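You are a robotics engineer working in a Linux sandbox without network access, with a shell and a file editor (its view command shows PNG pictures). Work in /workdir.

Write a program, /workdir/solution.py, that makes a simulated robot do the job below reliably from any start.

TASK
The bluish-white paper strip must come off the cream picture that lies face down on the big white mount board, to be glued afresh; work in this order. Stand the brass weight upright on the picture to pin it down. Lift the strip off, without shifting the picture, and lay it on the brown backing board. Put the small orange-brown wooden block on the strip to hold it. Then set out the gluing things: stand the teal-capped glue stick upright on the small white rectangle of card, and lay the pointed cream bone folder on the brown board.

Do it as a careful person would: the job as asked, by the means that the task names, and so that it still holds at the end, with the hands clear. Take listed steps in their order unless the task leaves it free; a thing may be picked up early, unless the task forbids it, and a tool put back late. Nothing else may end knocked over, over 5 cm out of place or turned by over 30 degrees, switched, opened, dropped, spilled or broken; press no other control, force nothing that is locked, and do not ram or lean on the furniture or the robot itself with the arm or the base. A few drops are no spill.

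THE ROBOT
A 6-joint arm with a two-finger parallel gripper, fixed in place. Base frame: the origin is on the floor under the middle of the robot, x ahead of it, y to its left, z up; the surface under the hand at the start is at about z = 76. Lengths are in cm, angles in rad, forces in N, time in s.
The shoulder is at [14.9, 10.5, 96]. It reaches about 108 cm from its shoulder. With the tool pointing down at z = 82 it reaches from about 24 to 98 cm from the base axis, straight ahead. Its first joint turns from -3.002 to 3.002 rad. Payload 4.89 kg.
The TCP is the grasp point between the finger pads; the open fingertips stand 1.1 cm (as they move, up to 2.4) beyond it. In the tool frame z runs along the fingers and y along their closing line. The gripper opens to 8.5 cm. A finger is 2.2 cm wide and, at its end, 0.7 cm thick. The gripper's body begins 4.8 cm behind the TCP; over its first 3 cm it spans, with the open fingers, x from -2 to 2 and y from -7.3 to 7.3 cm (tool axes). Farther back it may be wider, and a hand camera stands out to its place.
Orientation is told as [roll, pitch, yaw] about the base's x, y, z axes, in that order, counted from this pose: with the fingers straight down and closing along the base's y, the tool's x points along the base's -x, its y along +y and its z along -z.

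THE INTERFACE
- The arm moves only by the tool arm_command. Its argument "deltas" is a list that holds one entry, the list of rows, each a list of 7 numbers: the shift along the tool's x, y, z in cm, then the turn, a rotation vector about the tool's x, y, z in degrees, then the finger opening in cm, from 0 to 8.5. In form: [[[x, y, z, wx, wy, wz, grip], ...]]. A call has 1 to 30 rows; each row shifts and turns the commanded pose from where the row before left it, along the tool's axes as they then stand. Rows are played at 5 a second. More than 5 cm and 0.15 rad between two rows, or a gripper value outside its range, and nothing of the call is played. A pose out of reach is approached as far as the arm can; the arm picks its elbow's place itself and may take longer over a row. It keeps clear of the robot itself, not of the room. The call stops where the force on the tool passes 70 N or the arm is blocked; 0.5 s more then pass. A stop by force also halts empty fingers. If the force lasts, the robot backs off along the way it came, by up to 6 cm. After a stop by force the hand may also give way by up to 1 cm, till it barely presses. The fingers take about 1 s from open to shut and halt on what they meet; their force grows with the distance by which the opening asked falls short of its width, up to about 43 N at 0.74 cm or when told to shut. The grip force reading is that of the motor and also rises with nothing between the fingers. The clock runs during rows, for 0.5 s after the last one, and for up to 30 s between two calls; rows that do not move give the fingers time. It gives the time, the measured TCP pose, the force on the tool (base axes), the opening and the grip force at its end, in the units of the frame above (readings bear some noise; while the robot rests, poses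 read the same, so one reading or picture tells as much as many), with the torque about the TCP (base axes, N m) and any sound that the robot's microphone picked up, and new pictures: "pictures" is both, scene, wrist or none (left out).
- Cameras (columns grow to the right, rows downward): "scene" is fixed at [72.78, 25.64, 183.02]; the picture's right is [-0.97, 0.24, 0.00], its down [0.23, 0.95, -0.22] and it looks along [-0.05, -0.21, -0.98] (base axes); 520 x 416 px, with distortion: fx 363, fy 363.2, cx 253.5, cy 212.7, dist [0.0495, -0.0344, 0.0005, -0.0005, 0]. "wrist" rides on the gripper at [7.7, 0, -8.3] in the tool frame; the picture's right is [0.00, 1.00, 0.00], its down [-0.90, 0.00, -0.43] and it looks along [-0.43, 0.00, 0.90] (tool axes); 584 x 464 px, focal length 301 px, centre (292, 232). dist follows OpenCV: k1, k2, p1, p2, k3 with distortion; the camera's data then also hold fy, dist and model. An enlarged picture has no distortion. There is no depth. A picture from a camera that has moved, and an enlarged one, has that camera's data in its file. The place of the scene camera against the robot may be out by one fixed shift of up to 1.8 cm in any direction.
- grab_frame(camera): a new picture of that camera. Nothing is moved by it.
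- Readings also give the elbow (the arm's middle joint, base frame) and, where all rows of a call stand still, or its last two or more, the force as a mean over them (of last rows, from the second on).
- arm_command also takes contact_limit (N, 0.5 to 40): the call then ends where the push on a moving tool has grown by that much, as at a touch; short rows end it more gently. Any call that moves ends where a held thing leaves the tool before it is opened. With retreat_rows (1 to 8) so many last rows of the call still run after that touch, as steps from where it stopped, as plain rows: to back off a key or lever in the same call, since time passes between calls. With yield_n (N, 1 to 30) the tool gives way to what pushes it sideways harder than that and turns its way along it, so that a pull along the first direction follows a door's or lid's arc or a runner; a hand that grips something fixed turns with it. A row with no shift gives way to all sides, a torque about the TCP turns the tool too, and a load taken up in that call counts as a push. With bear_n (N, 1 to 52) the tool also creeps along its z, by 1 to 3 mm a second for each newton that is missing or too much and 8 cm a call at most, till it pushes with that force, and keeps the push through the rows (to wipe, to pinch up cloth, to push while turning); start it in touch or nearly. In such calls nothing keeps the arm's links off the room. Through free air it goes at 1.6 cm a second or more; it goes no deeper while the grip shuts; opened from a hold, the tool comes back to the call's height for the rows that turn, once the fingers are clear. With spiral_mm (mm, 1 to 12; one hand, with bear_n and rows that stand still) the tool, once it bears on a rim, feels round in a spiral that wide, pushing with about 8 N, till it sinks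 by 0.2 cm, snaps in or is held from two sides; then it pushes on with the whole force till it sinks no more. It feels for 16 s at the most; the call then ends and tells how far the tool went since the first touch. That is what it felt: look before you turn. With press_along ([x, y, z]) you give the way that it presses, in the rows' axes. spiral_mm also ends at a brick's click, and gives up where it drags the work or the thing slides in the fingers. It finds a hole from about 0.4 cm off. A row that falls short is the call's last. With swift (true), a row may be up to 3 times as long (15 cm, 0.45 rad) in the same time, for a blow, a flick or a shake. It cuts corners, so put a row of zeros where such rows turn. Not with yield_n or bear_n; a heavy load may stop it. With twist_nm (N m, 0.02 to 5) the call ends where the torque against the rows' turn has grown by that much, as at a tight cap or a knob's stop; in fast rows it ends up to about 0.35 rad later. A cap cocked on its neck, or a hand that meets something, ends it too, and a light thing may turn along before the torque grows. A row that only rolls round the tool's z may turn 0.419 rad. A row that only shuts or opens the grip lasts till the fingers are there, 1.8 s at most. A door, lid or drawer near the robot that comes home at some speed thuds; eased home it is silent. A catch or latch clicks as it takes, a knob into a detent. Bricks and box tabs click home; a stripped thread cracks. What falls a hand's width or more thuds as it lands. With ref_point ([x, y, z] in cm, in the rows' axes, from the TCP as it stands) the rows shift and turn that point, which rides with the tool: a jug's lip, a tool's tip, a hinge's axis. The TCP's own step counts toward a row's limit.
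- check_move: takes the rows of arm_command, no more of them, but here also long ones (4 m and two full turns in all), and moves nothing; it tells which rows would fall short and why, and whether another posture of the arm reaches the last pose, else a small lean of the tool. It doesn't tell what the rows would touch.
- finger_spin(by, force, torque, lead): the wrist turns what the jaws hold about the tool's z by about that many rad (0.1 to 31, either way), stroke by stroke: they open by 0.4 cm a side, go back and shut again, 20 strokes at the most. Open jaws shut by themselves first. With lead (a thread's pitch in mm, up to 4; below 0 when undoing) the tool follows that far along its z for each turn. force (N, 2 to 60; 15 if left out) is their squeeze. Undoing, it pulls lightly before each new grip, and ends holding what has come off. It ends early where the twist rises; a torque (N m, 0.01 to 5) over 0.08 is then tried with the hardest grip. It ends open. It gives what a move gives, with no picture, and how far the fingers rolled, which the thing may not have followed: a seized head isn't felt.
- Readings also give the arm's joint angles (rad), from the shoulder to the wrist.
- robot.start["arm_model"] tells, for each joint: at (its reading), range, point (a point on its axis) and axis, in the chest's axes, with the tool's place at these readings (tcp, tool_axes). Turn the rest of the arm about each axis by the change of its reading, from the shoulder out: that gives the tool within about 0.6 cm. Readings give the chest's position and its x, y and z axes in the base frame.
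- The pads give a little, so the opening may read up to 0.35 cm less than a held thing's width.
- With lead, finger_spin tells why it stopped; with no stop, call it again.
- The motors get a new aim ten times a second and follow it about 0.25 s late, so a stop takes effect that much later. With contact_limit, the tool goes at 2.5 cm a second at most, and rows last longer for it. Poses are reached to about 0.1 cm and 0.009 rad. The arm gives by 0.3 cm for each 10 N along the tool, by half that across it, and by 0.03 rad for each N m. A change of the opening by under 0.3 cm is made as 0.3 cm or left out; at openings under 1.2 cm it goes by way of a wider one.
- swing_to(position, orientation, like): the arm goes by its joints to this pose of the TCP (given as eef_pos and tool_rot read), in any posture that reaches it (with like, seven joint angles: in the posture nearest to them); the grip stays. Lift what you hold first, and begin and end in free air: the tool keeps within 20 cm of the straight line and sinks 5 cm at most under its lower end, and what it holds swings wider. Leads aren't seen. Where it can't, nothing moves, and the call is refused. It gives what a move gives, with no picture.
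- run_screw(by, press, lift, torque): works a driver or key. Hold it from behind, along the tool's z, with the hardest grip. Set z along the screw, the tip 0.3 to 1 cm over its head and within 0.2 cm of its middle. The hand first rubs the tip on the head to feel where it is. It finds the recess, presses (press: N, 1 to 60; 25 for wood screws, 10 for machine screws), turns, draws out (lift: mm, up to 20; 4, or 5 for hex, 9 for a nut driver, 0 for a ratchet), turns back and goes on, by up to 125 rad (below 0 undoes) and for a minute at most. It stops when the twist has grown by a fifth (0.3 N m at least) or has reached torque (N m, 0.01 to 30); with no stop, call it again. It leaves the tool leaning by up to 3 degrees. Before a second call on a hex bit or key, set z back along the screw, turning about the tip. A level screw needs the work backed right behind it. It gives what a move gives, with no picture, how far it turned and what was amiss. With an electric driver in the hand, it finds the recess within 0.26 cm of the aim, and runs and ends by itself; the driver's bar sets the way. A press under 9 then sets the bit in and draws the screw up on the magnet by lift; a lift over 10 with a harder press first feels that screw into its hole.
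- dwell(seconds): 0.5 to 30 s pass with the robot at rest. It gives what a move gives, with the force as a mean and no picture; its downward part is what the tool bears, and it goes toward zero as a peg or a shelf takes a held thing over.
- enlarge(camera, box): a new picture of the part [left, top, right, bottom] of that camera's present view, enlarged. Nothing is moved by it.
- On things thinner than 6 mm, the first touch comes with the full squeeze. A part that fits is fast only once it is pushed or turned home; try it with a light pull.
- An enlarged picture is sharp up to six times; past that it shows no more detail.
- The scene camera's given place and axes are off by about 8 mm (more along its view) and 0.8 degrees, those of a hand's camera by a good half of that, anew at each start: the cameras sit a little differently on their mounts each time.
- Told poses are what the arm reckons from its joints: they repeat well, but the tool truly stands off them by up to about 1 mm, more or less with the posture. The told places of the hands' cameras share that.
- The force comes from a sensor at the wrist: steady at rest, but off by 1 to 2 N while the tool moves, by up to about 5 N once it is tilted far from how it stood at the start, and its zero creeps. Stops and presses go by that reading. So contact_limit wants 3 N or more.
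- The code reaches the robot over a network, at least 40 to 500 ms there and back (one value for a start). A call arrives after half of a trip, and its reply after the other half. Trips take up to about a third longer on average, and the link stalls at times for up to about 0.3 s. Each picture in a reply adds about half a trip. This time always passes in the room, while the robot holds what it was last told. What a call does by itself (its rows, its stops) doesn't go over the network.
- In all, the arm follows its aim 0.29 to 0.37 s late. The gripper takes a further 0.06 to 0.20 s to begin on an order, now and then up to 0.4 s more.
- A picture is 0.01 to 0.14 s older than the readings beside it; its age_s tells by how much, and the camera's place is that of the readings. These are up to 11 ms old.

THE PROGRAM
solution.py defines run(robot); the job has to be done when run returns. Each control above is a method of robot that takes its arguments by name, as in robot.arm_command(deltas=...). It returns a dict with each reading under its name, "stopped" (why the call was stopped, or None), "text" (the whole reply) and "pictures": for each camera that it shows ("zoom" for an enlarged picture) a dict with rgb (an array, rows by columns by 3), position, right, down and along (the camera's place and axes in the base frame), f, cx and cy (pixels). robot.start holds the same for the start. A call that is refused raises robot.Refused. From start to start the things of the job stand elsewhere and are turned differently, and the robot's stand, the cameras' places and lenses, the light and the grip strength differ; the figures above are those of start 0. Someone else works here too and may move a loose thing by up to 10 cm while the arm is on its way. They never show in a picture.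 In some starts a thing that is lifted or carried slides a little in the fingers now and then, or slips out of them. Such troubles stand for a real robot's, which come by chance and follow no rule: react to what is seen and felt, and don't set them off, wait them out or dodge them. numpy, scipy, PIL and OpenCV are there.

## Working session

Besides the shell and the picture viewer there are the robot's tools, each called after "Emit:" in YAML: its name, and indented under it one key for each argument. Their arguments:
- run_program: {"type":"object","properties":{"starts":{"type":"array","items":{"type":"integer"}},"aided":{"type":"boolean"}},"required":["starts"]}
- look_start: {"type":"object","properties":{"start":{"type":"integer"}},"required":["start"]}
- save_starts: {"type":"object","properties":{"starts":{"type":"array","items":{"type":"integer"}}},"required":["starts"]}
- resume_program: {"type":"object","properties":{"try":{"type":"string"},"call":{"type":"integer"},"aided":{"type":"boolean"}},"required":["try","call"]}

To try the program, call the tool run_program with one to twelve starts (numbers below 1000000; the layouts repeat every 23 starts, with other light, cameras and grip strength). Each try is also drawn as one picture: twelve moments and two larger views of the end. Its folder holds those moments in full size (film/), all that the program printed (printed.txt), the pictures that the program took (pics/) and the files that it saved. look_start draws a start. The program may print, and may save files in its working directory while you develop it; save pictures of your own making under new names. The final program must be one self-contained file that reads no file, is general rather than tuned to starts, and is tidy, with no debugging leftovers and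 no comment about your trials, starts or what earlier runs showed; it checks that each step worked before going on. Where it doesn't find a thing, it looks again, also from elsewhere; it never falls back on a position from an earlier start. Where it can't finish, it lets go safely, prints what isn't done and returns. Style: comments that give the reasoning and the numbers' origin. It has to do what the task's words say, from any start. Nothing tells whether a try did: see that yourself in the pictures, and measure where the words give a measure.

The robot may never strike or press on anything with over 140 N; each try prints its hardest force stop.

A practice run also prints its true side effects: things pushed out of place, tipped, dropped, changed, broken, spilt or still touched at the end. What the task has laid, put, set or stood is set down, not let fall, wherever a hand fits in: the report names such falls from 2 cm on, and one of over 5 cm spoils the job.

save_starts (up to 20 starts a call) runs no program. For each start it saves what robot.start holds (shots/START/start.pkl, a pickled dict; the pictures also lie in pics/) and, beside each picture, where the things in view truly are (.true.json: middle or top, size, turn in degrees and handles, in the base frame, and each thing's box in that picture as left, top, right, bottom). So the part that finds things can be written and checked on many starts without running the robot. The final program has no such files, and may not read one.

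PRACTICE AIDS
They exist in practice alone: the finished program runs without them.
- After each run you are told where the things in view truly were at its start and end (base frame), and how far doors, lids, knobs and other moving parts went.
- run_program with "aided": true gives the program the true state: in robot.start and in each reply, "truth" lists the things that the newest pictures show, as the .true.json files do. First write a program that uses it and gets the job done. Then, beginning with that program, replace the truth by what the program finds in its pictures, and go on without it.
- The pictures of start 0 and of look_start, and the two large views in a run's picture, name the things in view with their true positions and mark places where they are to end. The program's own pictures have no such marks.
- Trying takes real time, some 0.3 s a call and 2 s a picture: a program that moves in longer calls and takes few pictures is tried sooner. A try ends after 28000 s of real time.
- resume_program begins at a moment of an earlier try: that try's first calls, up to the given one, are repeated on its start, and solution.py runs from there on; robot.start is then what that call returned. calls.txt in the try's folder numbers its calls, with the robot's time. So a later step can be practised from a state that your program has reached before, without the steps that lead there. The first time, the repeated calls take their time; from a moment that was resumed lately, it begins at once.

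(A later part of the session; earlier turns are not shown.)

View /workdir/tmp/s0.png

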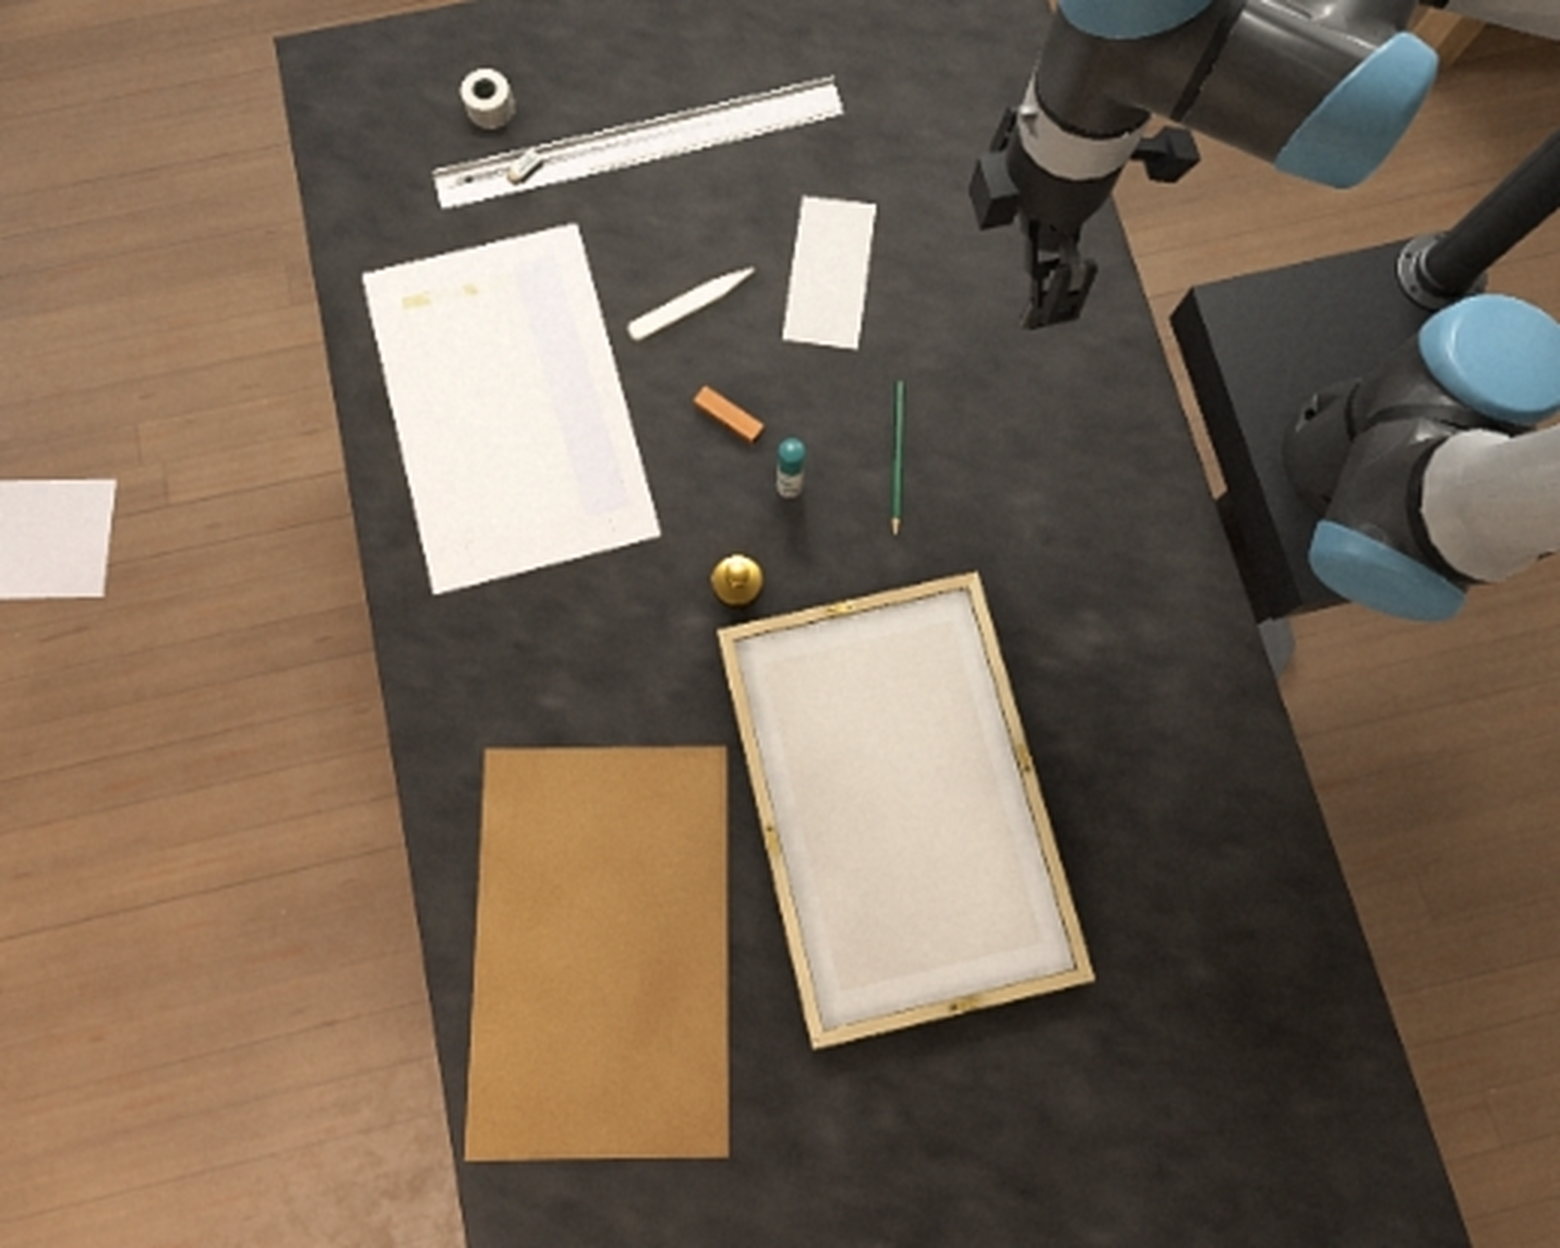

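View /workdir/tmp/w0.png

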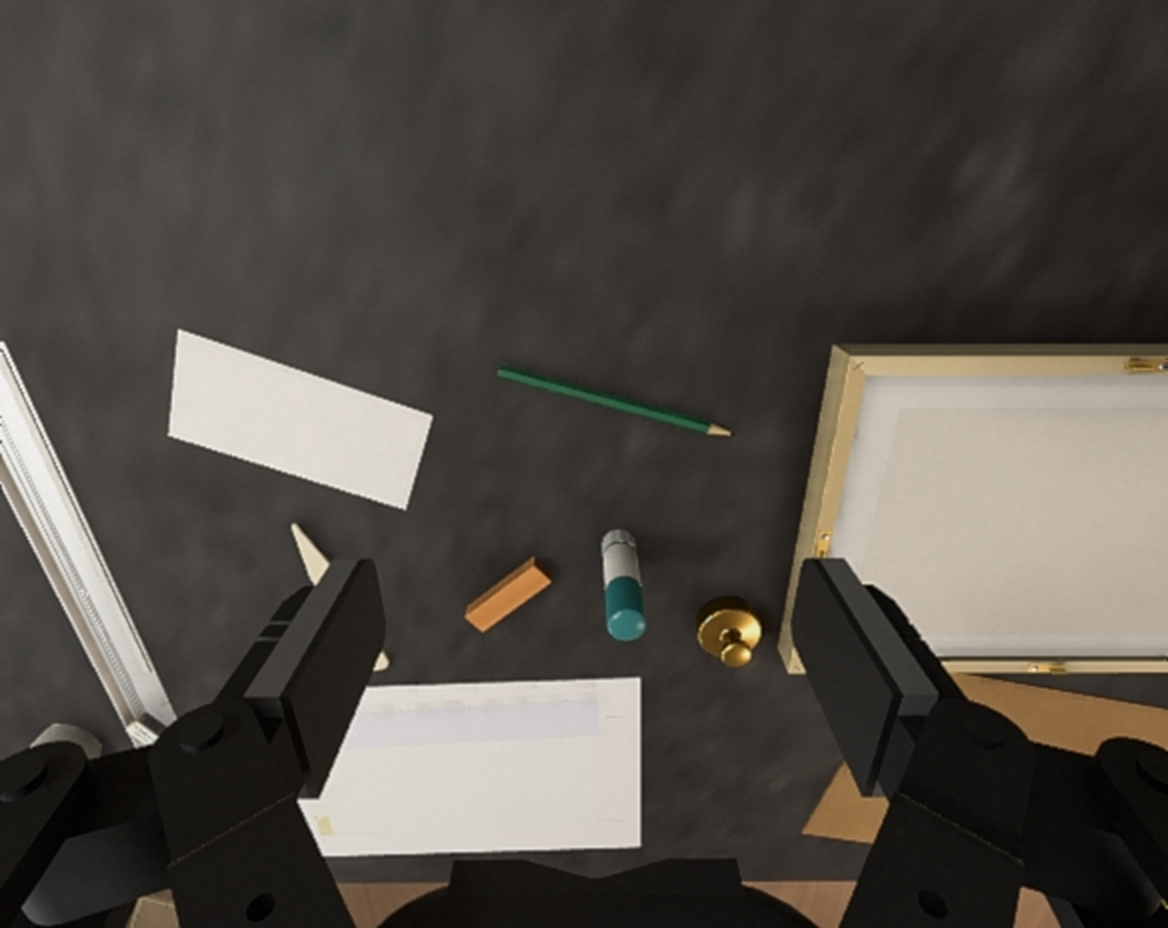

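View /workdir/tmp/scenes0.png

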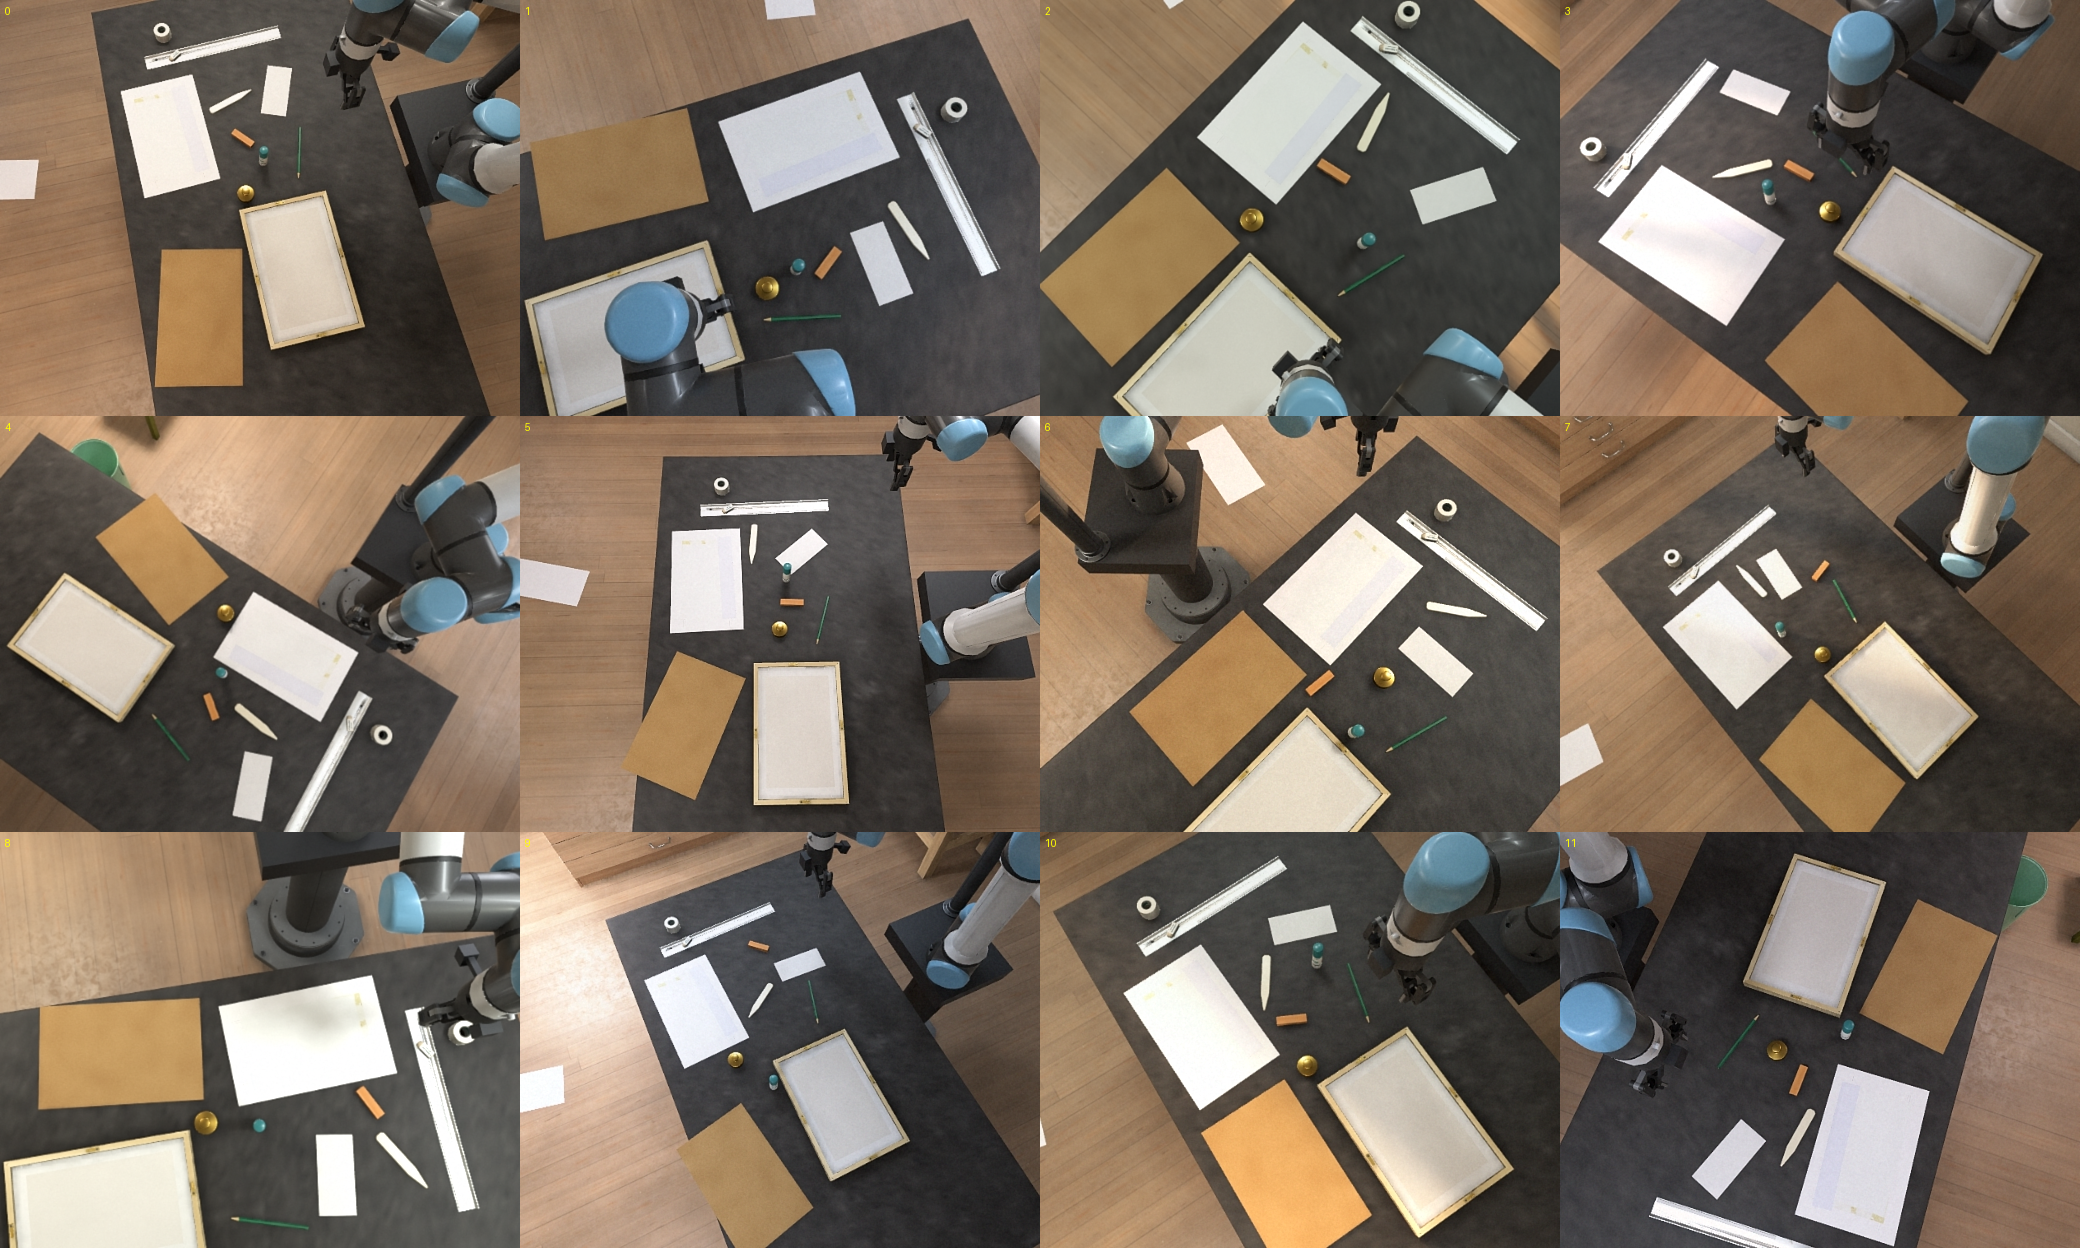

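View /workdir/tmp/scenes1.png

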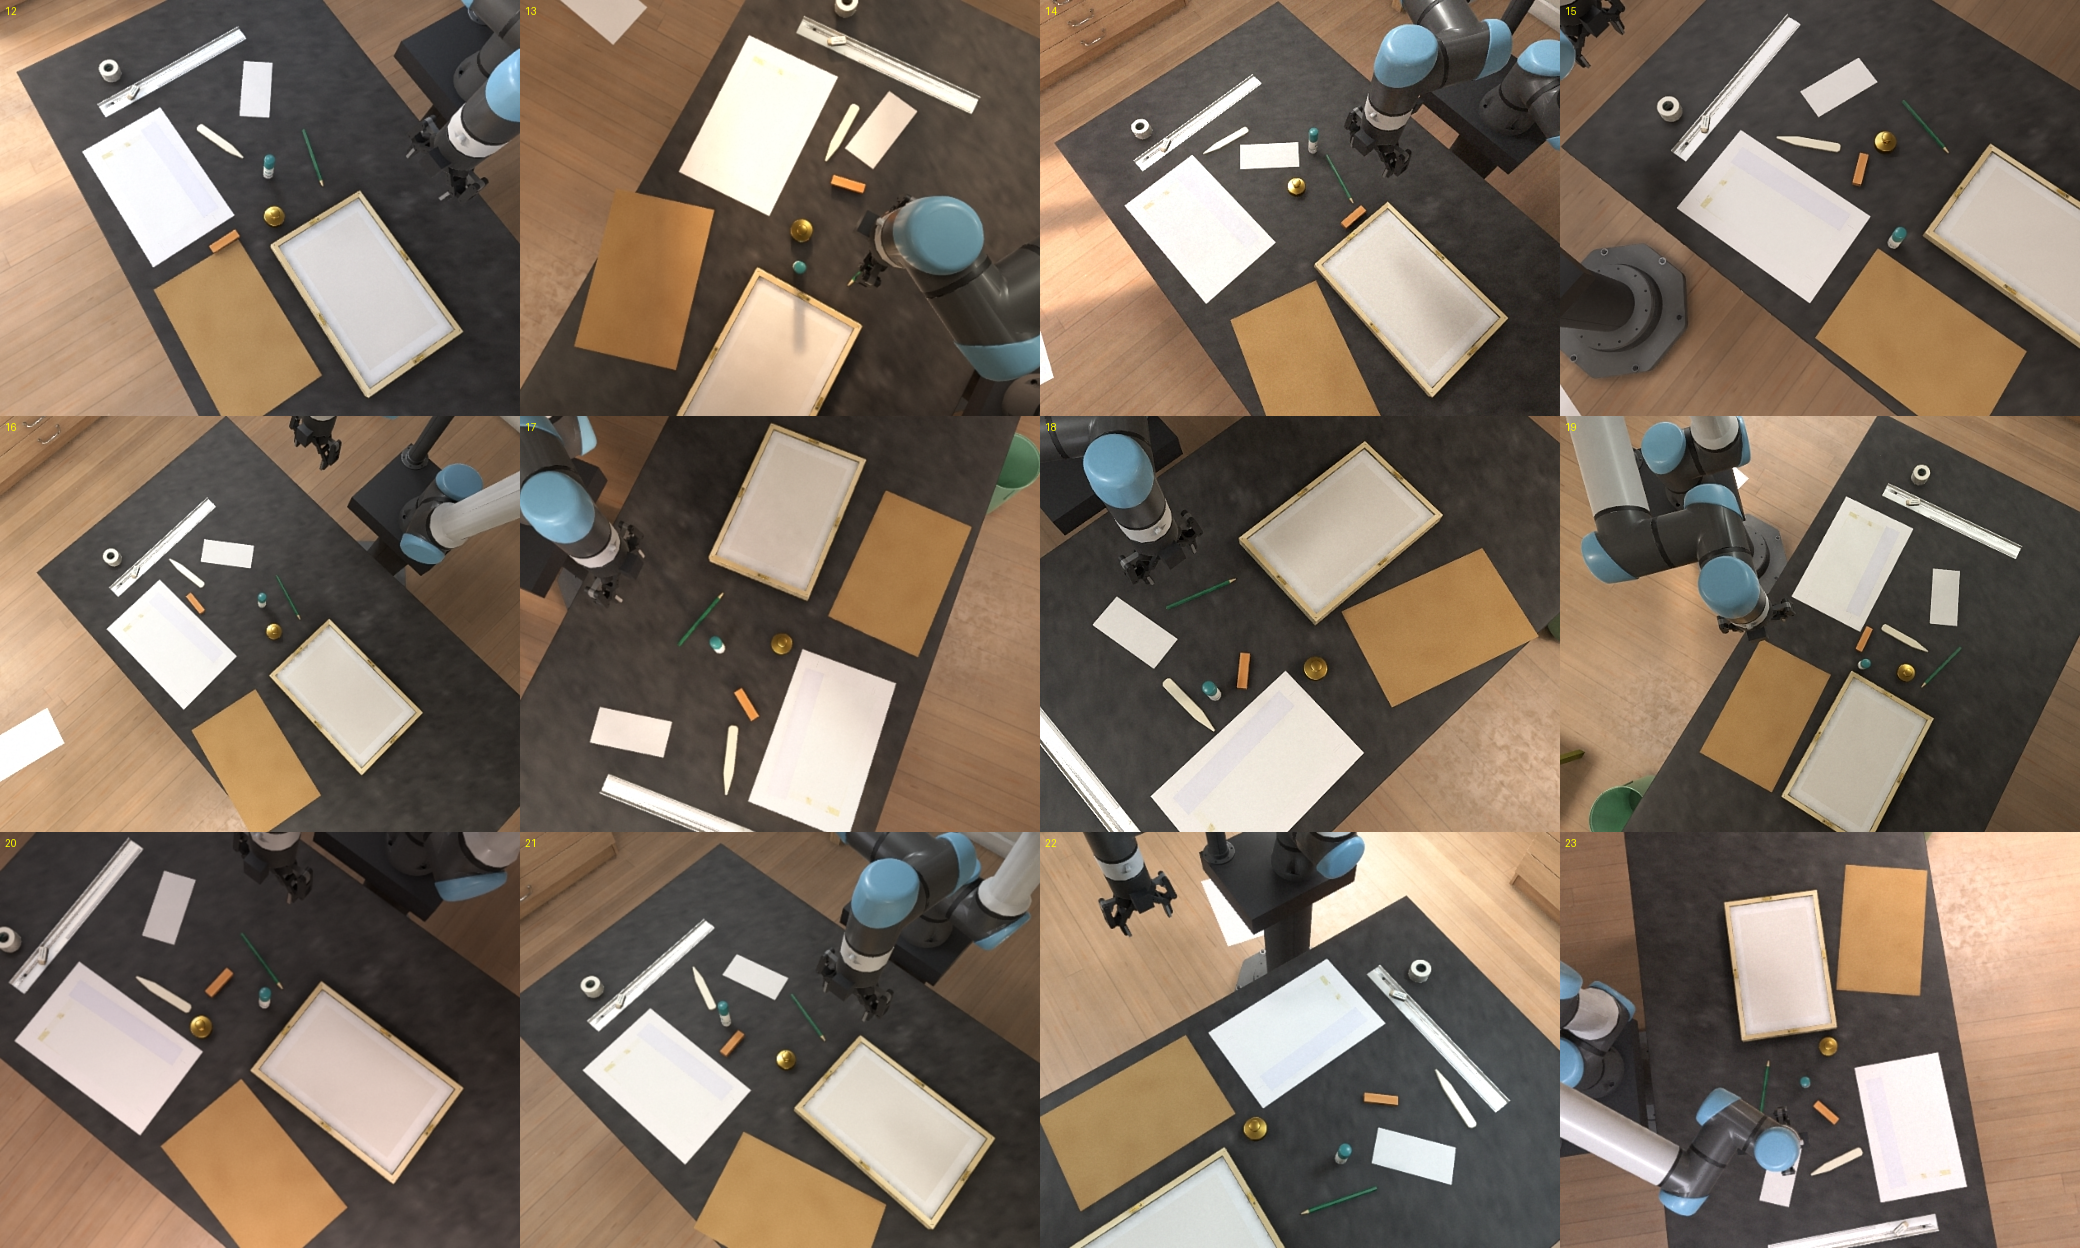

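```bash
cd /workdir; cat > tmp/tab.py <<'E'
import json,pickle,numpy as np
def truth(s):
    T={}
    for c in ('wrist','scene'):
        for t in json.load(open(f'shots/{s}/pics/000_{c}.true.json'))['things']: T[t['name']]=t
    return T
if __name__=='__main__':
  for s in range(40):
    T=truth(s); d=pickle.load(open(f'shots/{s}/start.pkl','rb'))
    def f(n):
        if n not in T: return '--'
        t=T[n]; return '%5.1f,%5.1f'%tuple(t['centre'][:2])+('@%4d'%t['yaw'] if 'yaw' in t else '')
    def dims(n):
        c=np.array(T[n]['own_corners'])[:,:2]; e=c[1]-c[0]
        return '%.1fx%.1f@%.0f'%(np.linalg.norm(c[1]-c[0]),np.linalg.norm(c[2]-c[1]),np.degrees(np.arctan2(e[1],e[0])))
    print(s,'W',f('brass paper weight'),'P',f('watercolour picture'),dims('watercolour picture'),'S',f("picture's paper strip"),dims("picture's paper strip"),'B',f('brown backing board'),'blk',f('pine offcut'),'G',f('glue stick'),'C',f('mount board offcut'),'F',f('bone folder'))
  for s in range(40):
    T=truth(s); d=pickle.load(open(f'shots/{s}/start.pkl','rb'))
    print(s,[T[n]['size'] if n in T else None for n in ('brass paper weight','brown backing board','pine offcut','glue stick','mount board offcut','bone folder')],T['brass paper weight']['foot_top_z'],d['eef_pos'],d['tool_rot'],d['arm_model']['point'][1], d['pictures']['wrist']['f'])
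E
python3 tmp/tab.py
```

```text
0 W  68.5, -2.3@ 161 P  87.5,-27.0 28.2x16.4@92 S  80.7,-27.5 29.7x4.7@94 B  88.5, 28.7@-102 blk  65.4,-20.0@ -49 G  61.0,-11.3@ 128 C  51.2,-33.9@ -21 F  66.3,-33.6@-163
1 W  57.7, -6.6@ 124 P  87.5,-27.1 28.3x16.4@92 S  80.7,-27.5 29.7x4.7@94 B  93.6, 17.0@ -95 blk  58.7,-21.0@ -56 G  59.6,-13.9@  44 C  55.0,-32.3@  91 F  59.7,-40.9@-168
2 W  81.2,  2.1@-163 P  92.5,-22.0 28.2x16.4@92 S  85.7,-22.5 29.7x4.7@94 B  92.3, 25.2@  88 blk  75.6,-18.0@-170 G  60.3,-10.7@ -84 C  52.9,-32.0@ -29 F  76.6,-32.8@ -73
3 W  63.5,  1.1@ -28 P  87.5,-22.1 28.3x16.4@92 S  80.7,-22.5 29.7x4.7@94 B  90.7, 28.0@ -99 blk  58.6,-11.3@ -86 G  68.7,-12.7@ -85 C  46.0,-34.4@  10 F  66.2,-23.1@ -40
4 W  52.2,-45.1@ -81 P  52.5,-22.9 28.3x16.4@-88 S  59.3,-22.5 29.7x4.7@-86 B  48.0,-71.8@-106 blk  77.2,-33.3@  55 G  67.5,-35.8@ -69 C  88.7,-11.4@ -68 F  73.8,-20.0@  85
5 W  63.4, -3.5@  99 P  87.5,-22.0 28.2x16.4@92 S  80.7,-22.5 29.7x4.7@94 B  91.9, 24.2@-112 blk  59.2,-12.7@ 177 G  60.8,-21.4@ -75 C  55.3,-31.5@ 131 F  71.9,-34.3@  86
6 W  65.2,-49.8@-180 P  56.2,-25.0 28.3x16.3@-133 S  61.4,-29.6 29.6x4.6@-131 B  25.5,-53.7@-135 blk  49.8,-51.2@-140 G  57.6,-62.6@  16 C  78.3,-45.2@  46 F  84.5,-32.2@ -11
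7 W  67.3, -3.0@  55 P  87.5,-27.1 28.3x16.4@92 S  80.7,-27.5 29.7x4.7@94 B  88.4, 24.3@  97 blk  48.4,-25.0@  12 G  72.3,-17.1@ 130 C  59.5,-33.9@  -9 F  68.2,-38.1@ -89
8 W  72.5,-43.6@ -90 P  57.5,-17.9 28.3x16.4@-88 S  64.3,-17.5 29.7x4.7@-86 B  53.7,-60.4@  84 blk  74.0, -7.0@-153 G  74.9,-32.2@ -27 C  88.1,-17.3@ -99 F  87.5, -2.5@  32
9 W  87.1,  1.6@ 154 P  92.5,-22.1 28.3x16.4@92 S  85.7,-22.5 29.7x4.7@94 B  99.1, 35.2@ -79 blk  62.5,-35.0@ 136 G  79.5, 14.4@ 171 C  52.0,-22.2@ -93 F  70.9,-15.0@  35
10 W  70.9, -2.8@ -68 P  87.5,-27.0 28.2x16.4@92 S  80.7,-27.5 29.7x4.7@94 B  89.0, 15.0@  90 blk  67.7,-14.9@ 153 G  53.9,-24.2@ 119 C  50.9,-35.6@  70 F  67.8,-27.0@  56
11 W  59.5,-11.0@  -7 P  87.5,-27.1 28.3x16.4@92 S  80.7,-27.5 29.7x4.7@94 B  90.1, 21.7@  82 blk  67.0,-16.2@ -92 G  74.3, -1.3@-120 C  57.7,-38.9@ 159 F  71.2,-29.2@-100
12 W  71.8,  1.7@ -67 P  92.5,-22.1 28.3x16.4@92 S  85.7,-22.5 29.7x4.7@94 B  94.0, 20.0@  90 blk  85.5,  0.6@-178 G  66.8, -9.0@ 138 C  56.3,-31.9@ -35 F  72.8,-23.2@ 111
13 W  66.8, -9.6@ 138 P  87.5,-27.0 28.2x16.4@92 S  80.7,-27.5 29.7x4.7@94 B  92.9, 16.6@ 106 blk  62.5,-24.0@-169 G  63.5, -2.1@ 168 C  61.7,-39.1@  -9 F  69.5,-33.9@  90
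14 W  65.5,-22.4@-157 P  92.5,-32.0 28.2x16.4@92 S  85.7,-32.5 29.7x4.7@94 B  94.8, 14.8@-106 blk  59.6, -5.7@   1 G  53.8,-28.8@-154 C  64.6,-35.6@-128 F  71.4,-47.6@  -7
15 W  48.3, 76.2@  62 P  37.9, 47.5 28.3x16.4@2 S  37.5, 54.3 29.7x4.7@4 B  80.0, 44.0@   2 blk  47.6, 67.5@ 113 G  63.4, 58.2@-129 C  30.9, 81.7@ -19 F  34.1, 65.6@-153
16 W  65.8, -6.6@ -80 P  92.5,-27.0 28.2x16.4@92 S  85.7,-27.5 29.7x4.7@94 B  97.5, 18.4@  79 blk  78.1,-31.0@ -94 G  62.2,-16.1@-101 C  58.8,-36.8@  39 F  73.3,-41.2@ -82
17 W  74.8,-10.0@  89 P  92.5,-27.0 28.2x16.4@92 S  85.7,-27.5 29.7x4.7@94 B  95.1, 18.6@  88 blk  72.7,-26.2@ -35 G  61.5,-16.5@ -77 C  50.8,-42.0@ 101 F  74.1,-38.9@ -73
18 W  78.9,  0.9@-112 P  87.5,-22.0 28.2x16.4@92 S  80.7,-22.5 29.7x4.7@94 B  89.2, 28.4@  74 blk  69.2,-10.9@ 135 G  69.1,-18.6@-164 C  47.0,-23.1@ 104 F  67.4,-24.0@   5
19 W  75.9, 47.6@ 179 P  39.2, 42.1 28.3x16.3@-43 S  43.7, 47.2 29.7x4.6@-40 B  76.7,  5.5@ 138 blk  63.3, 38.7@ -41 G  70.5, 36.1@-138 C  57.1, 65.8@-111 F  66.3, 50.5@  45
20 W  70.7,-12.7@ 112 P  87.5,-27.0 28.2x16.4@92 S  80.7,-27.5 29.7x4.7@94 B  89.5, 17.4@  78 blk  59.9,-16.2@  -4 G  57.0, -5.0@   5 C  52.8,-37.6@ 112 F  70.0,-25.0@ -83
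21 W  63.1, -2.6@  67 P  87.5,-22.1 28.3x16.4@92 S  80.7,-22.5 29.7x4.7@94 B  90.0, 22.6@ -74 blk  69.0,-16.3@   5 G  65.4,-22.2@  71 C  49.5,-26.3@-166 F  62.2,-34.5@-112
22 W  63.4,-49.9@ -15 P  47.5,-27.9 28.3x16.4@-88 S  54.3,-27.5 29.7x4.7@-86 B  46.0,-70.0@ -90 blk  73.3,-22.7@  50 G  78.8,-37.9@-106 C  87.0,-24.3@ -49 F  82.1, -8.4@ 172
23 W  68.5, -2.3@ 161 P  87.5,-27.0 28.2x16.4@92 S  80.7,-27.5 29.7x4.7@94 B  88.5, 28.7@-102 blk  65.4,-20.0@ -49 G  61.0,-11.3@ 128 C  51.2,-33.9@ -21 F  66.3,-33.6@-163
24 W  57.7, -6.6@ 124 P  87.5,-27.1 28.3x16.4@92 S  80.7,-27.5 29.7x4.7@94 B  93.6, 17.0@ -95 blk  58.7,-21.0@ -56 G  59.6,-13.9@  44 C  55.0,-32.3@  91 F  59.7,-40.9@-168
25 W  81.2,  2.1@-163 P  92.5,-22.1 28.3x16.4@92 S  85.7,-22.5 29.7x4.7@94 B  92.3, 25.2@  88 blk  75.6,-18.0@-170 G  60.3,-10.7@ -84 C  52.9,-32.0@ -29 F  76.6,-32.8@ -73
26 W  63.5,  1.1@ -28 P  87.5,-22.0 28.2x16.4@92 S  80.7,-22.5 29.7x4.7@94 B  90.7, 28.0@ -99 blk  58.6,-11.3@ -86 G  68.7,-12.7@ -85 C  46.0,-34.4@  10 F  66.2,-23.1@ -40
27 W  52.2,-45.1@ -81 P  52.5,-22.9 28.3x16.4@-88 S  59.3,-22.5 29.7x4.7@-86 B  48.0,-71.8@-106 blk  77.2,-33.3@  55 G  67.5,-35.8@ -69 C  88.7,-11.4@ -68 F  73.8,-20.0@  85
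28 W  63.4, -3.5@  99 P  87.5,-22.0 28.2x16.4@92 S  80.7,-22.5 29.7x4.7@94 B  91.9, 24.2@-112 blk  59.2,-12.7@ 177 G  60.8,-21.4@ -75 C  55.3,-31.5@ 131 F  71.9,-34.3@  86
29 W  65.2,-49.8@-180 P  56.2,-25.0 28.2x16.4@-133 S  61.4,-29.5 29.6x4.6@-131 B  25.5,-53.7@-135 blk  49.8,-51.2@-140 G  57.6,-62.6@  16 C  78.3,-45.2@  46 F  84.6,-32.2@ -11
30 W  67.3, -3.0@  55 P  87.5,-27.1 28.3x16.4@92 S  80.7,-27.5 29.7x4.7@94 B  88.4, 24.3@  97 blk  48.4,-25.0@  12 G  72.3,-17.1@ 130 C  59.5,-33.9@  -9 F  68.2,-38.1@ -89
31 W  72.5,-43.6@ -90 P  57.5,-17.9 28.3x16.4@-88 S  64.3,-17.5 29.7x4.7@-86 B  53.7,-60.4@  84 blk  74.0, -7.0@-153 G  74.9,-32.2@ -27 C  88.1,-17.3@ -99 F  87.5, -2.5@  32
32 W  87.1,  1.6@ 154 P  92.5,-22.0 28.2x16.4@92 S  85.7,-22.5 29.7x4.7@94 B  99.1, 35.2@ -79 blk  62.5,-35.0@ 137 G  79.5, 14.4@ 171 C  52.0,-22.2@ -92 F  70.9,-14.9@  35
33 W  70.9, -2.8@ -68 P  87.5,-27.0 28.2x16.4@92 S  80.7,-27.5 29.7x4.7@94 B  89.0, 15.0@  90 blk  67.7,-14.9@ 153 G  53.9,-24.2@ 119 C  50.9,-35.6@  70 F  67.8,-27.0@  56
34 W  59.5,-11.0@  -7 P  87.5,-27.0 28.2x16.4@92 S  80.7,-27.5 29.7x4.7@94 B  90.1, 21.7@  82 blk  67.0,-16.2@ -92 G  74.3, -1.3@-120 C  57.7,-38.9@ 159 F  71.2,-29.2@-100
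35 W  71.8,  1.7@ -67 P  92.5,-22.0 28.2x16.4@92 S  85.7,-22.5 29.7x4.7@94 B  94.0, 20.0@  90 blk  85.5,  0.6@-178 G  66.8, -9.0@ 138 C  56.3,-31.9@ -35 F  72.8,-23.1@ 111
36 W  66.8, -9.6@ 138 P  87.5,-27.1 28.3x16.4@92 S  80.7,-27.5 29.7x4.7@94 B  92.9, 16.6@ 106 blk  62.5,-24.0@-169 G  63.5, -2.1@ 168 C  61.7,-39.1@  -9 F  69.5,-33.9@  90
37 W  65.5,-22.4@-157 P  92.5,-32.1 28.3x16.4@92 S  85.7,-32.5 29.7x4.7@94 B  94.8, 14.8@-106 blk  59.6, -5.7@   0 G  53.8,-28.8@-154 C  64.6,-35.6@-128 F  71.3,-47.6@  -7
38 W  48.3, 76.2@  62 P  37.9, 47.5 28.3x16.4@2 S  37.5, 54.3 29.7x4.7@4 B  80.0, 44.0@   2 blk  47.6, 67.5@ 113 G  63.4, 58.2@-129 C  30.9, 81.7@ -19 F  34.1, 65.6@-153
39 W  65.8, -6.6@ -80 P  92.5,-27.1 28.3x16.4@92 S  85.7,-27.5 29.7x4.7@94 B  97.5, 18.4@  79 blk  78.1,-31.0@ -94 G  62.2,-16.1@-101 C  58.8,-36.8@  39 F  73.3,-41.2@ -82
0 [[5.0, 5.0, 4.4], [36.5, 23.4, 0.3], [7.5, 2.0, 1.4], [2.5, 2.4, 9.7], [8.0, 17.0, 0.1], [15.1, 2.2, 0.6]] [76.0, 80.4] [43.14, -13.99, 106.49] [0.0, 0.0, 0.002] [14.94, 10.51, 0.0] 301.0
1 [[5.0, 5.0, 4.4], [36.5, 23.4, 0.3], [7.5, 2.0, 1.4], [2.5, 2.4, 9.7], [8.0, 17.0, 0.1], [15.1, 2.2, 0.6]] [76.0, 80.4] [55.61, 6.77, 104.09] [0.002, 0.002, 0.0] [7.87, 13.67, 0.0] 301.0
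2 [[5.0, 5.0, 4.4], [36.5, 23.4, 0.3], [7.5, 2.0, 1.4], [2.5, 2.4, 9.7], [8.0, 17.0, 0.1], [15.1, 2.2, 0.6]] [76.0, 80.4] [53.9, 15.42, 98.77] [0.002, -0.002, 0.0] [5.45, 13.79, 0.0] 301.0
3 [[5.0, 5.0, 4.4], [36.5, 23.4, 0.3], [7.5, 2.0, 1.4], [2.5, 2.4, 9.7], [8.0, 17.0, 0.1], [15.1, 2.2, 0.6]] [76.0, 80.4] [63.23, 2.81, 107.97] [0.0, 0.002, 0.002] [8.57, 13.56, 0.0] 301.0
4 [[5.0, 5.0, 4.4], [36.5, 23.4, 0.3], [7.5, 2.0, 1.4], [2.5, 2.4, 9.7], [8.0, 17.0, 0.1], [15.1, 2.2, 0.6]] [76.0, 80.4] [41.78, -10.72, 103.76] [0.0, 0.002, 0.0] [14.44, 10.92, 0.0] 301.0
5 [[5.0, 5.0, 4.4], [36.5, 23.4, 0.3], [7.5, 2.0, 1.4], [2.5, 2.4, 9.7], [8.0, 17.0, 0.1], [15.1, 2.2, 0.6]] [76.0, 80.4] [33.4, -37.75, 106.89] [0.0, 0.0, 0.0] [19.03, 4.55, 0.0] 301.0
6 [[5.0, 5.0, 4.4], [36.5, 23.4, 0.3], [7.5, 2.0, 1.4], [2.5, 2.4, 9.7], [8.0, 17.0, 0.1], [15.1, 2.2, 0.6]] [76.0, 80.4] [57.9, -3.95, 99.73] [0.0, 0.0, 0.0] [10.55, 13.03, 0.0] 301.0
7 [[5.0, 5.0, 4.4], [36.5, 23.4, 0.3], [7.5, 2.0, 1.4], [2.5, 2.4, 9.7], [8.0, 17.0, 0.1], [15.1, 2.2, 0.6]] [76.0, 80.4] [37.8, -48.29, 99.4] [0.0, -0.002, 0.0] [18.97, 4.71, 0.0] 301.0
8 [[5.0, 5.0, 4.4], [36.5, 23.4, 0.3], [7.5, 2.0, 1.4], [2.5, 2.4, 9.7], [8.0, 17.0, 0.1], [15.1, 2.2, 0.6]] [76.0, 80.4] [61.25, 4.9, 99.19] [0.0, 0.0, 0.0] [8.14, 13.63, 0.0] 301.0
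9 [[5.0, 5.0, 4.4], [36.5, 23.4, 0.3], [7.5, 2.0, 1.4], [2.5, 2.4, 9.7], [8.0, 17.0, 0.1], [15.1, 2.2, 0.6]] [76.0, 80.4] [42.72, -33.83, 99.06] [-0.002, 0.0, 0.004] [17.73, 7.27, 0.0] 301.0
10 [[5.0, 5.0, 4.4], [36.5, 23.4, 0.3], [7.5, 2.0, 1.4], [2.5, 2.4, 9.7], [8.0, 17.0, 0.1], [15.1, 2.2, 0.6]] [76.0, 80.4] [53.92, -3.9, 108.92] [0.0, 0.0, 0.0] [10.92, 12.89, 0.0] 301.0
11 [[5.0, 5.0, 4.4], [36.5, 23.4, 0.3], [7.5, 2.0, 1.4], [2.5, 2.4, 9.7], [8.0, 17.0, 0.1], [15.1, 2.2, 0.6]] [76.0, 80.4] [45.28, -23.51, 102.55] [0.0, -0.002, 0.0] [16.25, 9.24, 0.0] 301.0
12 [[5.0, 5.0, 4.4], [36.5, 23.4, 0.3], [7.5, 2.0, 1.4], [2.5, 2.4, 9.7], [8.0, 17.0, 0.1], [15.1, 2.2, 0.6]] [76.0, 80.4] [50.14, 15.68, 107.71] [0.0, 0.0, 0.0] [5.29, 13.78, 0.0] 301.0
13 [[5.0, 5.0, 4.4], [36.5, 23.4, 0.3], [7.5, 2.0, 1.4], [2.5, 2.4, 9.7], [8.0, 17.0, 0.1], [15.1, 2.2, 0.6]] [76.0, 80.4] [55.43, -11.8, 107.51] [-0.002, -0.001, 0.0] [12.63, 12.1, 0.0] 301.0
14 [[5.0, 5.0, 4.4], [36.5, 23.4, 0.3], [7.5, 2.0, 1.4], [2.5, 2.4, 9.7], [8.0, 17.0, 0.1], [15.1, 2.2, 0.6]] [76.0, 80.4] [57.82, -7.48, 105.1] [0.0, -0.002, -0.002] [11.41, 12.69, 0.0] 301.0
15 [[5.0, 5.0, 4.4], [36.5, 23.4, 0.3], [7.5, 2.0, 1.4], [2.5, 2.4, 9.7], [8.0, 17.0, 0.1], [15.1, 2.2, 0.6]] [76.0, 80.4] [-2.24, 49.01, 100.52] [0.0, 0.0, 0.0] [-7.72, 1.47, 0.0] 301.0
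16 [[5.0, 5.0, 4.4], [36.5, 23.4, 0.3], [7.5, 2.0, 1.4], [2.5, 2.4, 9.7], [8.0, 17.0, 0.1], [15.1, 2.2, 0.6]] [76.0, 80.4] [30.66, -31.53, 104.94] [-0.002, 0.0, 0.002] [19.09, 4.37, 0.0] 301.0
17 [[5.0, 5.0, 4.4], [36.5, 23.4, 0.3], [7.5, 2.0, 1.4], [2.5, 2.4, 9.7], [8.0, 17.0, 0.1], [15.1, 2.2, 0.6]] [76.0, 80.4] [44.22, -13.21, 102.06] [0.0, 0.0, 0.0] [14.58, 10.81, 0.0] 301.0
18 [[5.0, 5.0, 4.4], [36.5, 23.4, 0.3], [7.5, 2.0, 1.4], [2.5, 2.4, 9.7], [8.0, 17.0, 0.1], [15.1, 2.2, 0.6]] [76.0, 80.4] [50.02, -9.77, 98.4] [0.0, 0.0, 0.0] [12.86, 11.98, 0.0] 301.0
19 [[5.0, 5.0, 4.4], [36.5, 23.4, 0.3], [7.5, 2.0, 1.4], [2.5, 2.4, 9.7], [8.0, 17.0, 0.1], [15.1, 2.2, 0.6]] [76.0, 80.4] [56.92, 14.04, 109.01] [0.0, 0.0, 0.0] [5.82, 13.8, 0.0] 301.0
20 [[5.0, 5.0, 4.4], [36.5, 23.4, 0.3], [7.5, 2.0, 1.4], [2.5, 2.4, 9.7], [8.0, 17.0, 0.1], [15.1, 2.2, 0.6]] [76.0, 80.4] [44.84, -13.73, 105.2] [0.0, 0.0, 0.0] [14.58, 10.81, 0.0] 301.0
21 [[5.0, 5.0, 4.4], [36.5, 23.4, 0.3], [7.5, 2.0, 1.4], [2.5, 2.4, 9.7], [8.0, 17.0, 0.1], [15.1, 2.2, 0.6]] [76.0, 80.4] [55.85, 5.12, 108.04] [0.0, -0.002, 0.0] [8.31, 13.61, 0.0] 301.0
22 [[5.0, 5.0, 4.4], [36.5, 23.4, 0.3], [7.5, 2.0, 1.4], [2.5, 2.4, 9.7], [8.0, 17.0, 0.1], [15.1, 2.2, 0.6]] [76.0, 80.4] [18.5, -46.83, 98.77] [-0.002, 0.0, -0.002] [19.8, -0.27, 0.0] 301.0
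23 [[5.0, 5.0, 4.4], [36.5, 23.4, 0.3], [7.5, 2.0, 1.4], [2.5, 2.4, 9.7], [8.0, 17.0, 0.1], [15.1, 2.2, 0.6]] [76.0, 80.4] [55.13, -24.31, 99.51] [0.0, 0.002, 0.0] [14.95, 10.5, 0.0] 301.0
24 [[5.0, 5.0, 4.4], [36.5, 23.4, 0.3], [7.5, 2.0, 1.4], [2.5, 2.4, 9.7], [8.0, 17.0, 0.1], [15.1, 2.2, 0.6]] [76.0, 80.4] [53.01, 18.07, 103.3] [0.0, 0.002, -0.002] [4.65, 13.73, 0.0] 301.0
25 [[5.0, 5.0, 4.4], [36.5, 23.4, 0.3], [7.5, 2.0, 1.4], [2.5, 2.4, 9.7], [8.0, 17.0, 0.1], [15.1, 2.2, 0.6]] [76.0, 80.4] [53.08, 18.0, 103.51] [0.0, 0.0, -0.002] [4.68, 13.74, 0.0] 301.0
26 [[5.0, 5.0, 4.4], [36.5, 23.4, 0.3], [7.5, 2.0, 1.4], [2.5, 2.4, 9.7], [8.0, 17.0, 0.1], [15.1, 2.2, 0.6]] [76.0, 80.4] [55.51, 10.69, 108.73] [0.0, 0.0, -0.002] [6.76, 13.78, 0.0] 301.0
27 [[5.0, 5.0, 4.4], [36.5, 23.4, 0.3], [7.5, 2.0, 1.4], [2.5, 2.4, 9.7], [8.0, 17.0, 0.1], [15.1, 2.2, 0.6]] [76.0, 80.4] [23.52, -44.44, 103.29] [0.0, 0.0, -0.002] [19.74, 1.26, 0.0] 301.0
28 [[5.0, 5.0, 4.4], [36.5, 23.4, 0.3], [7.5, 2.0, 1.4], [2.5, 2.4, 9.7], [8.0, 17.0, 0.1], [15.1, 2.2, 0.6]] [76.0, 80.4] [48.28, -9.26, 107.53] [0.0, 0.0, 0.0] [12.99, 11.9, 0.0] 301.0
29 [[5.0, 5.0, 4.4], [36.5, 23.4, 0.3], [7.5, 2.0, 1.4], [2.5, 2.4, 9.7], [8.0, 17.0, 0.1], [15.1, 2.2, 0.6]] [76.0, 80.4] [62.2, -1.96, 104.8] [0.0, -0.002, 0.002] [9.75, 13.28, 0.0] 301.0
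30 [[5.0, 5.0, 4.4], [36.5, 23.4, 0.3], [7.5, 2.0, 1.4], [2.5, 2.4, 9.7], [8.0, 17.0, 0.1], [15.1, 2.2, 0.6]] [76.0, 80.4] [50.59, 24.22, 99.55] [-0.002, -0.003, 0.0] [2.83, 13.43, 0.0] 301.0
31 [[5.0, 5.0, 4.4], [36.5, 23.4, 0.3], [7.5, 2.0, 1.4], [2.5, 2.4, 9.7], [8.0, 17.0, 0.1], [15.1, 2.2, 0.6]] [76.0, 80.4] [55.83, -4.78, 108.07] [0.0, 0.0, 0.0] [10.94, 12.88, 0.0] 301.0
32 [[5.0, 5.0, 4.4], [36.5, 23.4, 0.3], [7.5, 2.0, 1.4], [2.5, 2.4, 9.7], [8.0, 17.0, 0.1], [15.1, 2.2, 0.6]] [76.0, 80.4] [58.8, -15.08, 107.86] [0.0, 0.0, 0.0] [12.92, 11.94, 0.0] 301.0
33 [[5.0, 5.0, 4.4], [36.5, 23.4, 0.3], [7.5, 2.0, 1.4], [2.5, 2.4, 9.7], [8.0, 17.0, 0.1], [15.1, 2.2, 0.6]] [76.0, 80.4] [46.94, -9.77, 105.37] [-0.002, -0.002, -0.002] [13.31, 11.7, 0.0] 301.0
34 [[5.0, 5.0, 4.4], [36.5, 23.4, 0.3], [7.5, 2.0, 1.4], [2.5, 2.4, 9.7], [8.0, 17.0, 0.1], [15.1, 2.2, 0.6]] [76.0, 80.4] [39.36, -23.55, 103.24] [0.0, 0.0, 0.0] [17.22, 8.03, 0.0] 301.0
35 [[5.0, 5.0, 4.4], [36.5, 23.4, 0.3], [7.5, 2.0, 1.4], [2.5, 2.4, 9.7], [8.0, 17.0, 0.1], [15.1, 2.2, 0.6]] [76.0, 80.4] [46.39, -8.18, 100.72] [-0.002, 0.002, 0.003] [12.99, 11.9, 0.0] 301.0
36 [[5.0, 5.0, 4.4], [36.5, 23.4, 0.3], [7.5, 2.0, 1.4], [2.5, 2.4, 9.7], [8.0, 17.0, 0.1], [15.1, 2.2, 0.6]] [76.0, 80.4] [55.09, 26.9, 107.34] [0.0, -0.002, 0.0] [2.45, 13.34, 0.0] 301.0
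37 [[5.0, 5.0, 4.4], [36.5, 23.4, 0.3], [7.5, 2.0, 1.4], [2.5, 2.4, 9.7], [8.0, 17.0, 0.1], [15.1, 2.2, 0.6]] [76.0, 80.4] [55.45, -27.72, 98.81] [0.0, 0.0, 0.0] [15.4, 10.1, 0.0] 301.0
38 [[5.0, 5.0, 4.4], [36.5, 23.4, 0.3], [7.5, 2.0, 1.4], [2.5, 2.4, 9.7], [8.0, 17.0, 0.1], [15.1, 2.2, 0.6]] [76.0, 80.4] [-3.94, 58.5, 105.08] [0.002, 0.0, 0.0] [-7.78, 0.82, 0.0] 301.0
39 [[5.0, 5.0, 4.4], [36.5, 23.4, 0.3], [7.5, 2.0, 1.4], [2.5, 2.4, 9.7], [8.0, 17.0, 0.1], [15.1, 2.2, 0.6]] [76.0, 80.4] [57.0, -27.99, 103.05] [0.0, 0.0, 0.0] [15.24, 10.25, 0.0] 301.0
```

```bash
cd /workdir; mkdir -p dev; cat > dev/base.py <<'E'
import numpy as np, cv2
from scipy.spatial.transform import Rotation as Rot
DOWN=np.diag([-1.,1.,-1.])
def rot_of(rpy): return Rot.from_euler('xyz',rpy).as_matrix()@DOWN
def down(yaw,pitch=0.): return Rot.from_euler('xyz',[0,pitch,yaw]).as_matrix()@DOWN
class Arm:
    def __init__(s,robot):
        s.r=robot; s.last=robot.start; s.grip=min(8.5,robot.start['width']); s.truth={}; s.note(robot.start)
    def note(s,rep):
        if 'eef_pos' in rep: s.last=rep
        for t in rep.get('truth',[]) or []:
            s.truth[t['name']]=t
        return rep
    @property
    def p(s): return np.array(s.last['eef_pos'],float)
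    @property
    def R(s): return rot_of(s.last['tool_rot'])
    def rows(s,p0,R0,p1,R1,grip,step=4.0,turn=0.13):
        rv=Rot.from_matrix(R0.T@R1).as_rotvec()
        n=max(1,int(np.ceil(np.linalg.norm(p1-p0)/step)),int(np.ceil(np.linalg.norm(rv)/turn)))
        out=[];R=R0
        for i in range(n):
            out.append([*(R.T@(p1-p0)/n),*np.degrees(rv/n),grip]); R=R@Rot.from_rotvec(rv/n).as_matrix()
        return [[float(v) for v in r] for r in out]
    def play(s,rows,**kw):
        pics=kw.pop('pictures','none')
        for i in range(0,len(rows),30):
            rep=s.note(s.r.arm_command(deltas=[rows[i:i+30]],pictures=pics if i+30>=len(rows) else 'none',**kw))
            if rep['stopped']: break
        return rep
    def move(s,p,R=None,grip=None,step=4.0,**kw):
        if grip is not None: s.grip=grip
        R=s.R if R is None else R
        return s.play(s.rows(s.p,s.R,np.array(p,float),R,s.grip,step),**kw)
    def fingers(s,grip,n=1,**kw):
        s.grip=grip
        return s.play([[0,0,0,0,0,0,float(grip)]]*n,**kw)
def show(tag,rep):
    print(tag,'t',rep['t'],rep['eef_pos'],rep['tool_rot'],'F',rep['ft_force'],'w',rep['width'],'gf',rep['gripper_force'],'stop',rep['stopped'])
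E
cat > dev/e1.py <<'E'
def run(robot):
    a=Arm(robot)
    print(robot.start['truth'] if not isinstance(robot.start['truth'],list) else [t['name'] for t in robot.start['truth']])
    S=np.array(a.truth["picture's paper strip"]['centre'])
    rep=a.move([S[0],S[1],98],down(0),pictures='both'); print(rep['text']); print(rep.keys())
    rep=a.move([S[0],S[1],86],down(0),pictures='wrist'); show('low',rep)
    rep=robot.enlarge(camera='scene',box=[110,60,250,210]); print(rep['text']); print({k:(v if k!='rgb' else v.shape) for k,v in rep['pictures']['zoom'].items()})
    rep=a.move([S[0],S[1],88],down(np.pi/2),pictures='wrist'); show('low',rep)
    rep=a.move([S[0],S[1]+8,82],down(np.pi/2),grip=3,pictures='wrist'); show('low',rep)
    rep=a.move([S[0],S[1],95],down(0),grip=8.5); show('low',rep)
    rep=a.move([66,-8,92],down(0),pictures='wrist'); show('low',rep)
    print(robot.check_move(deltas=[[[-40,0,0,0,0,0,8.5]]]))
E
cat dev/base.py dev/e1.py > solution.py
```

```text
(no output)
```

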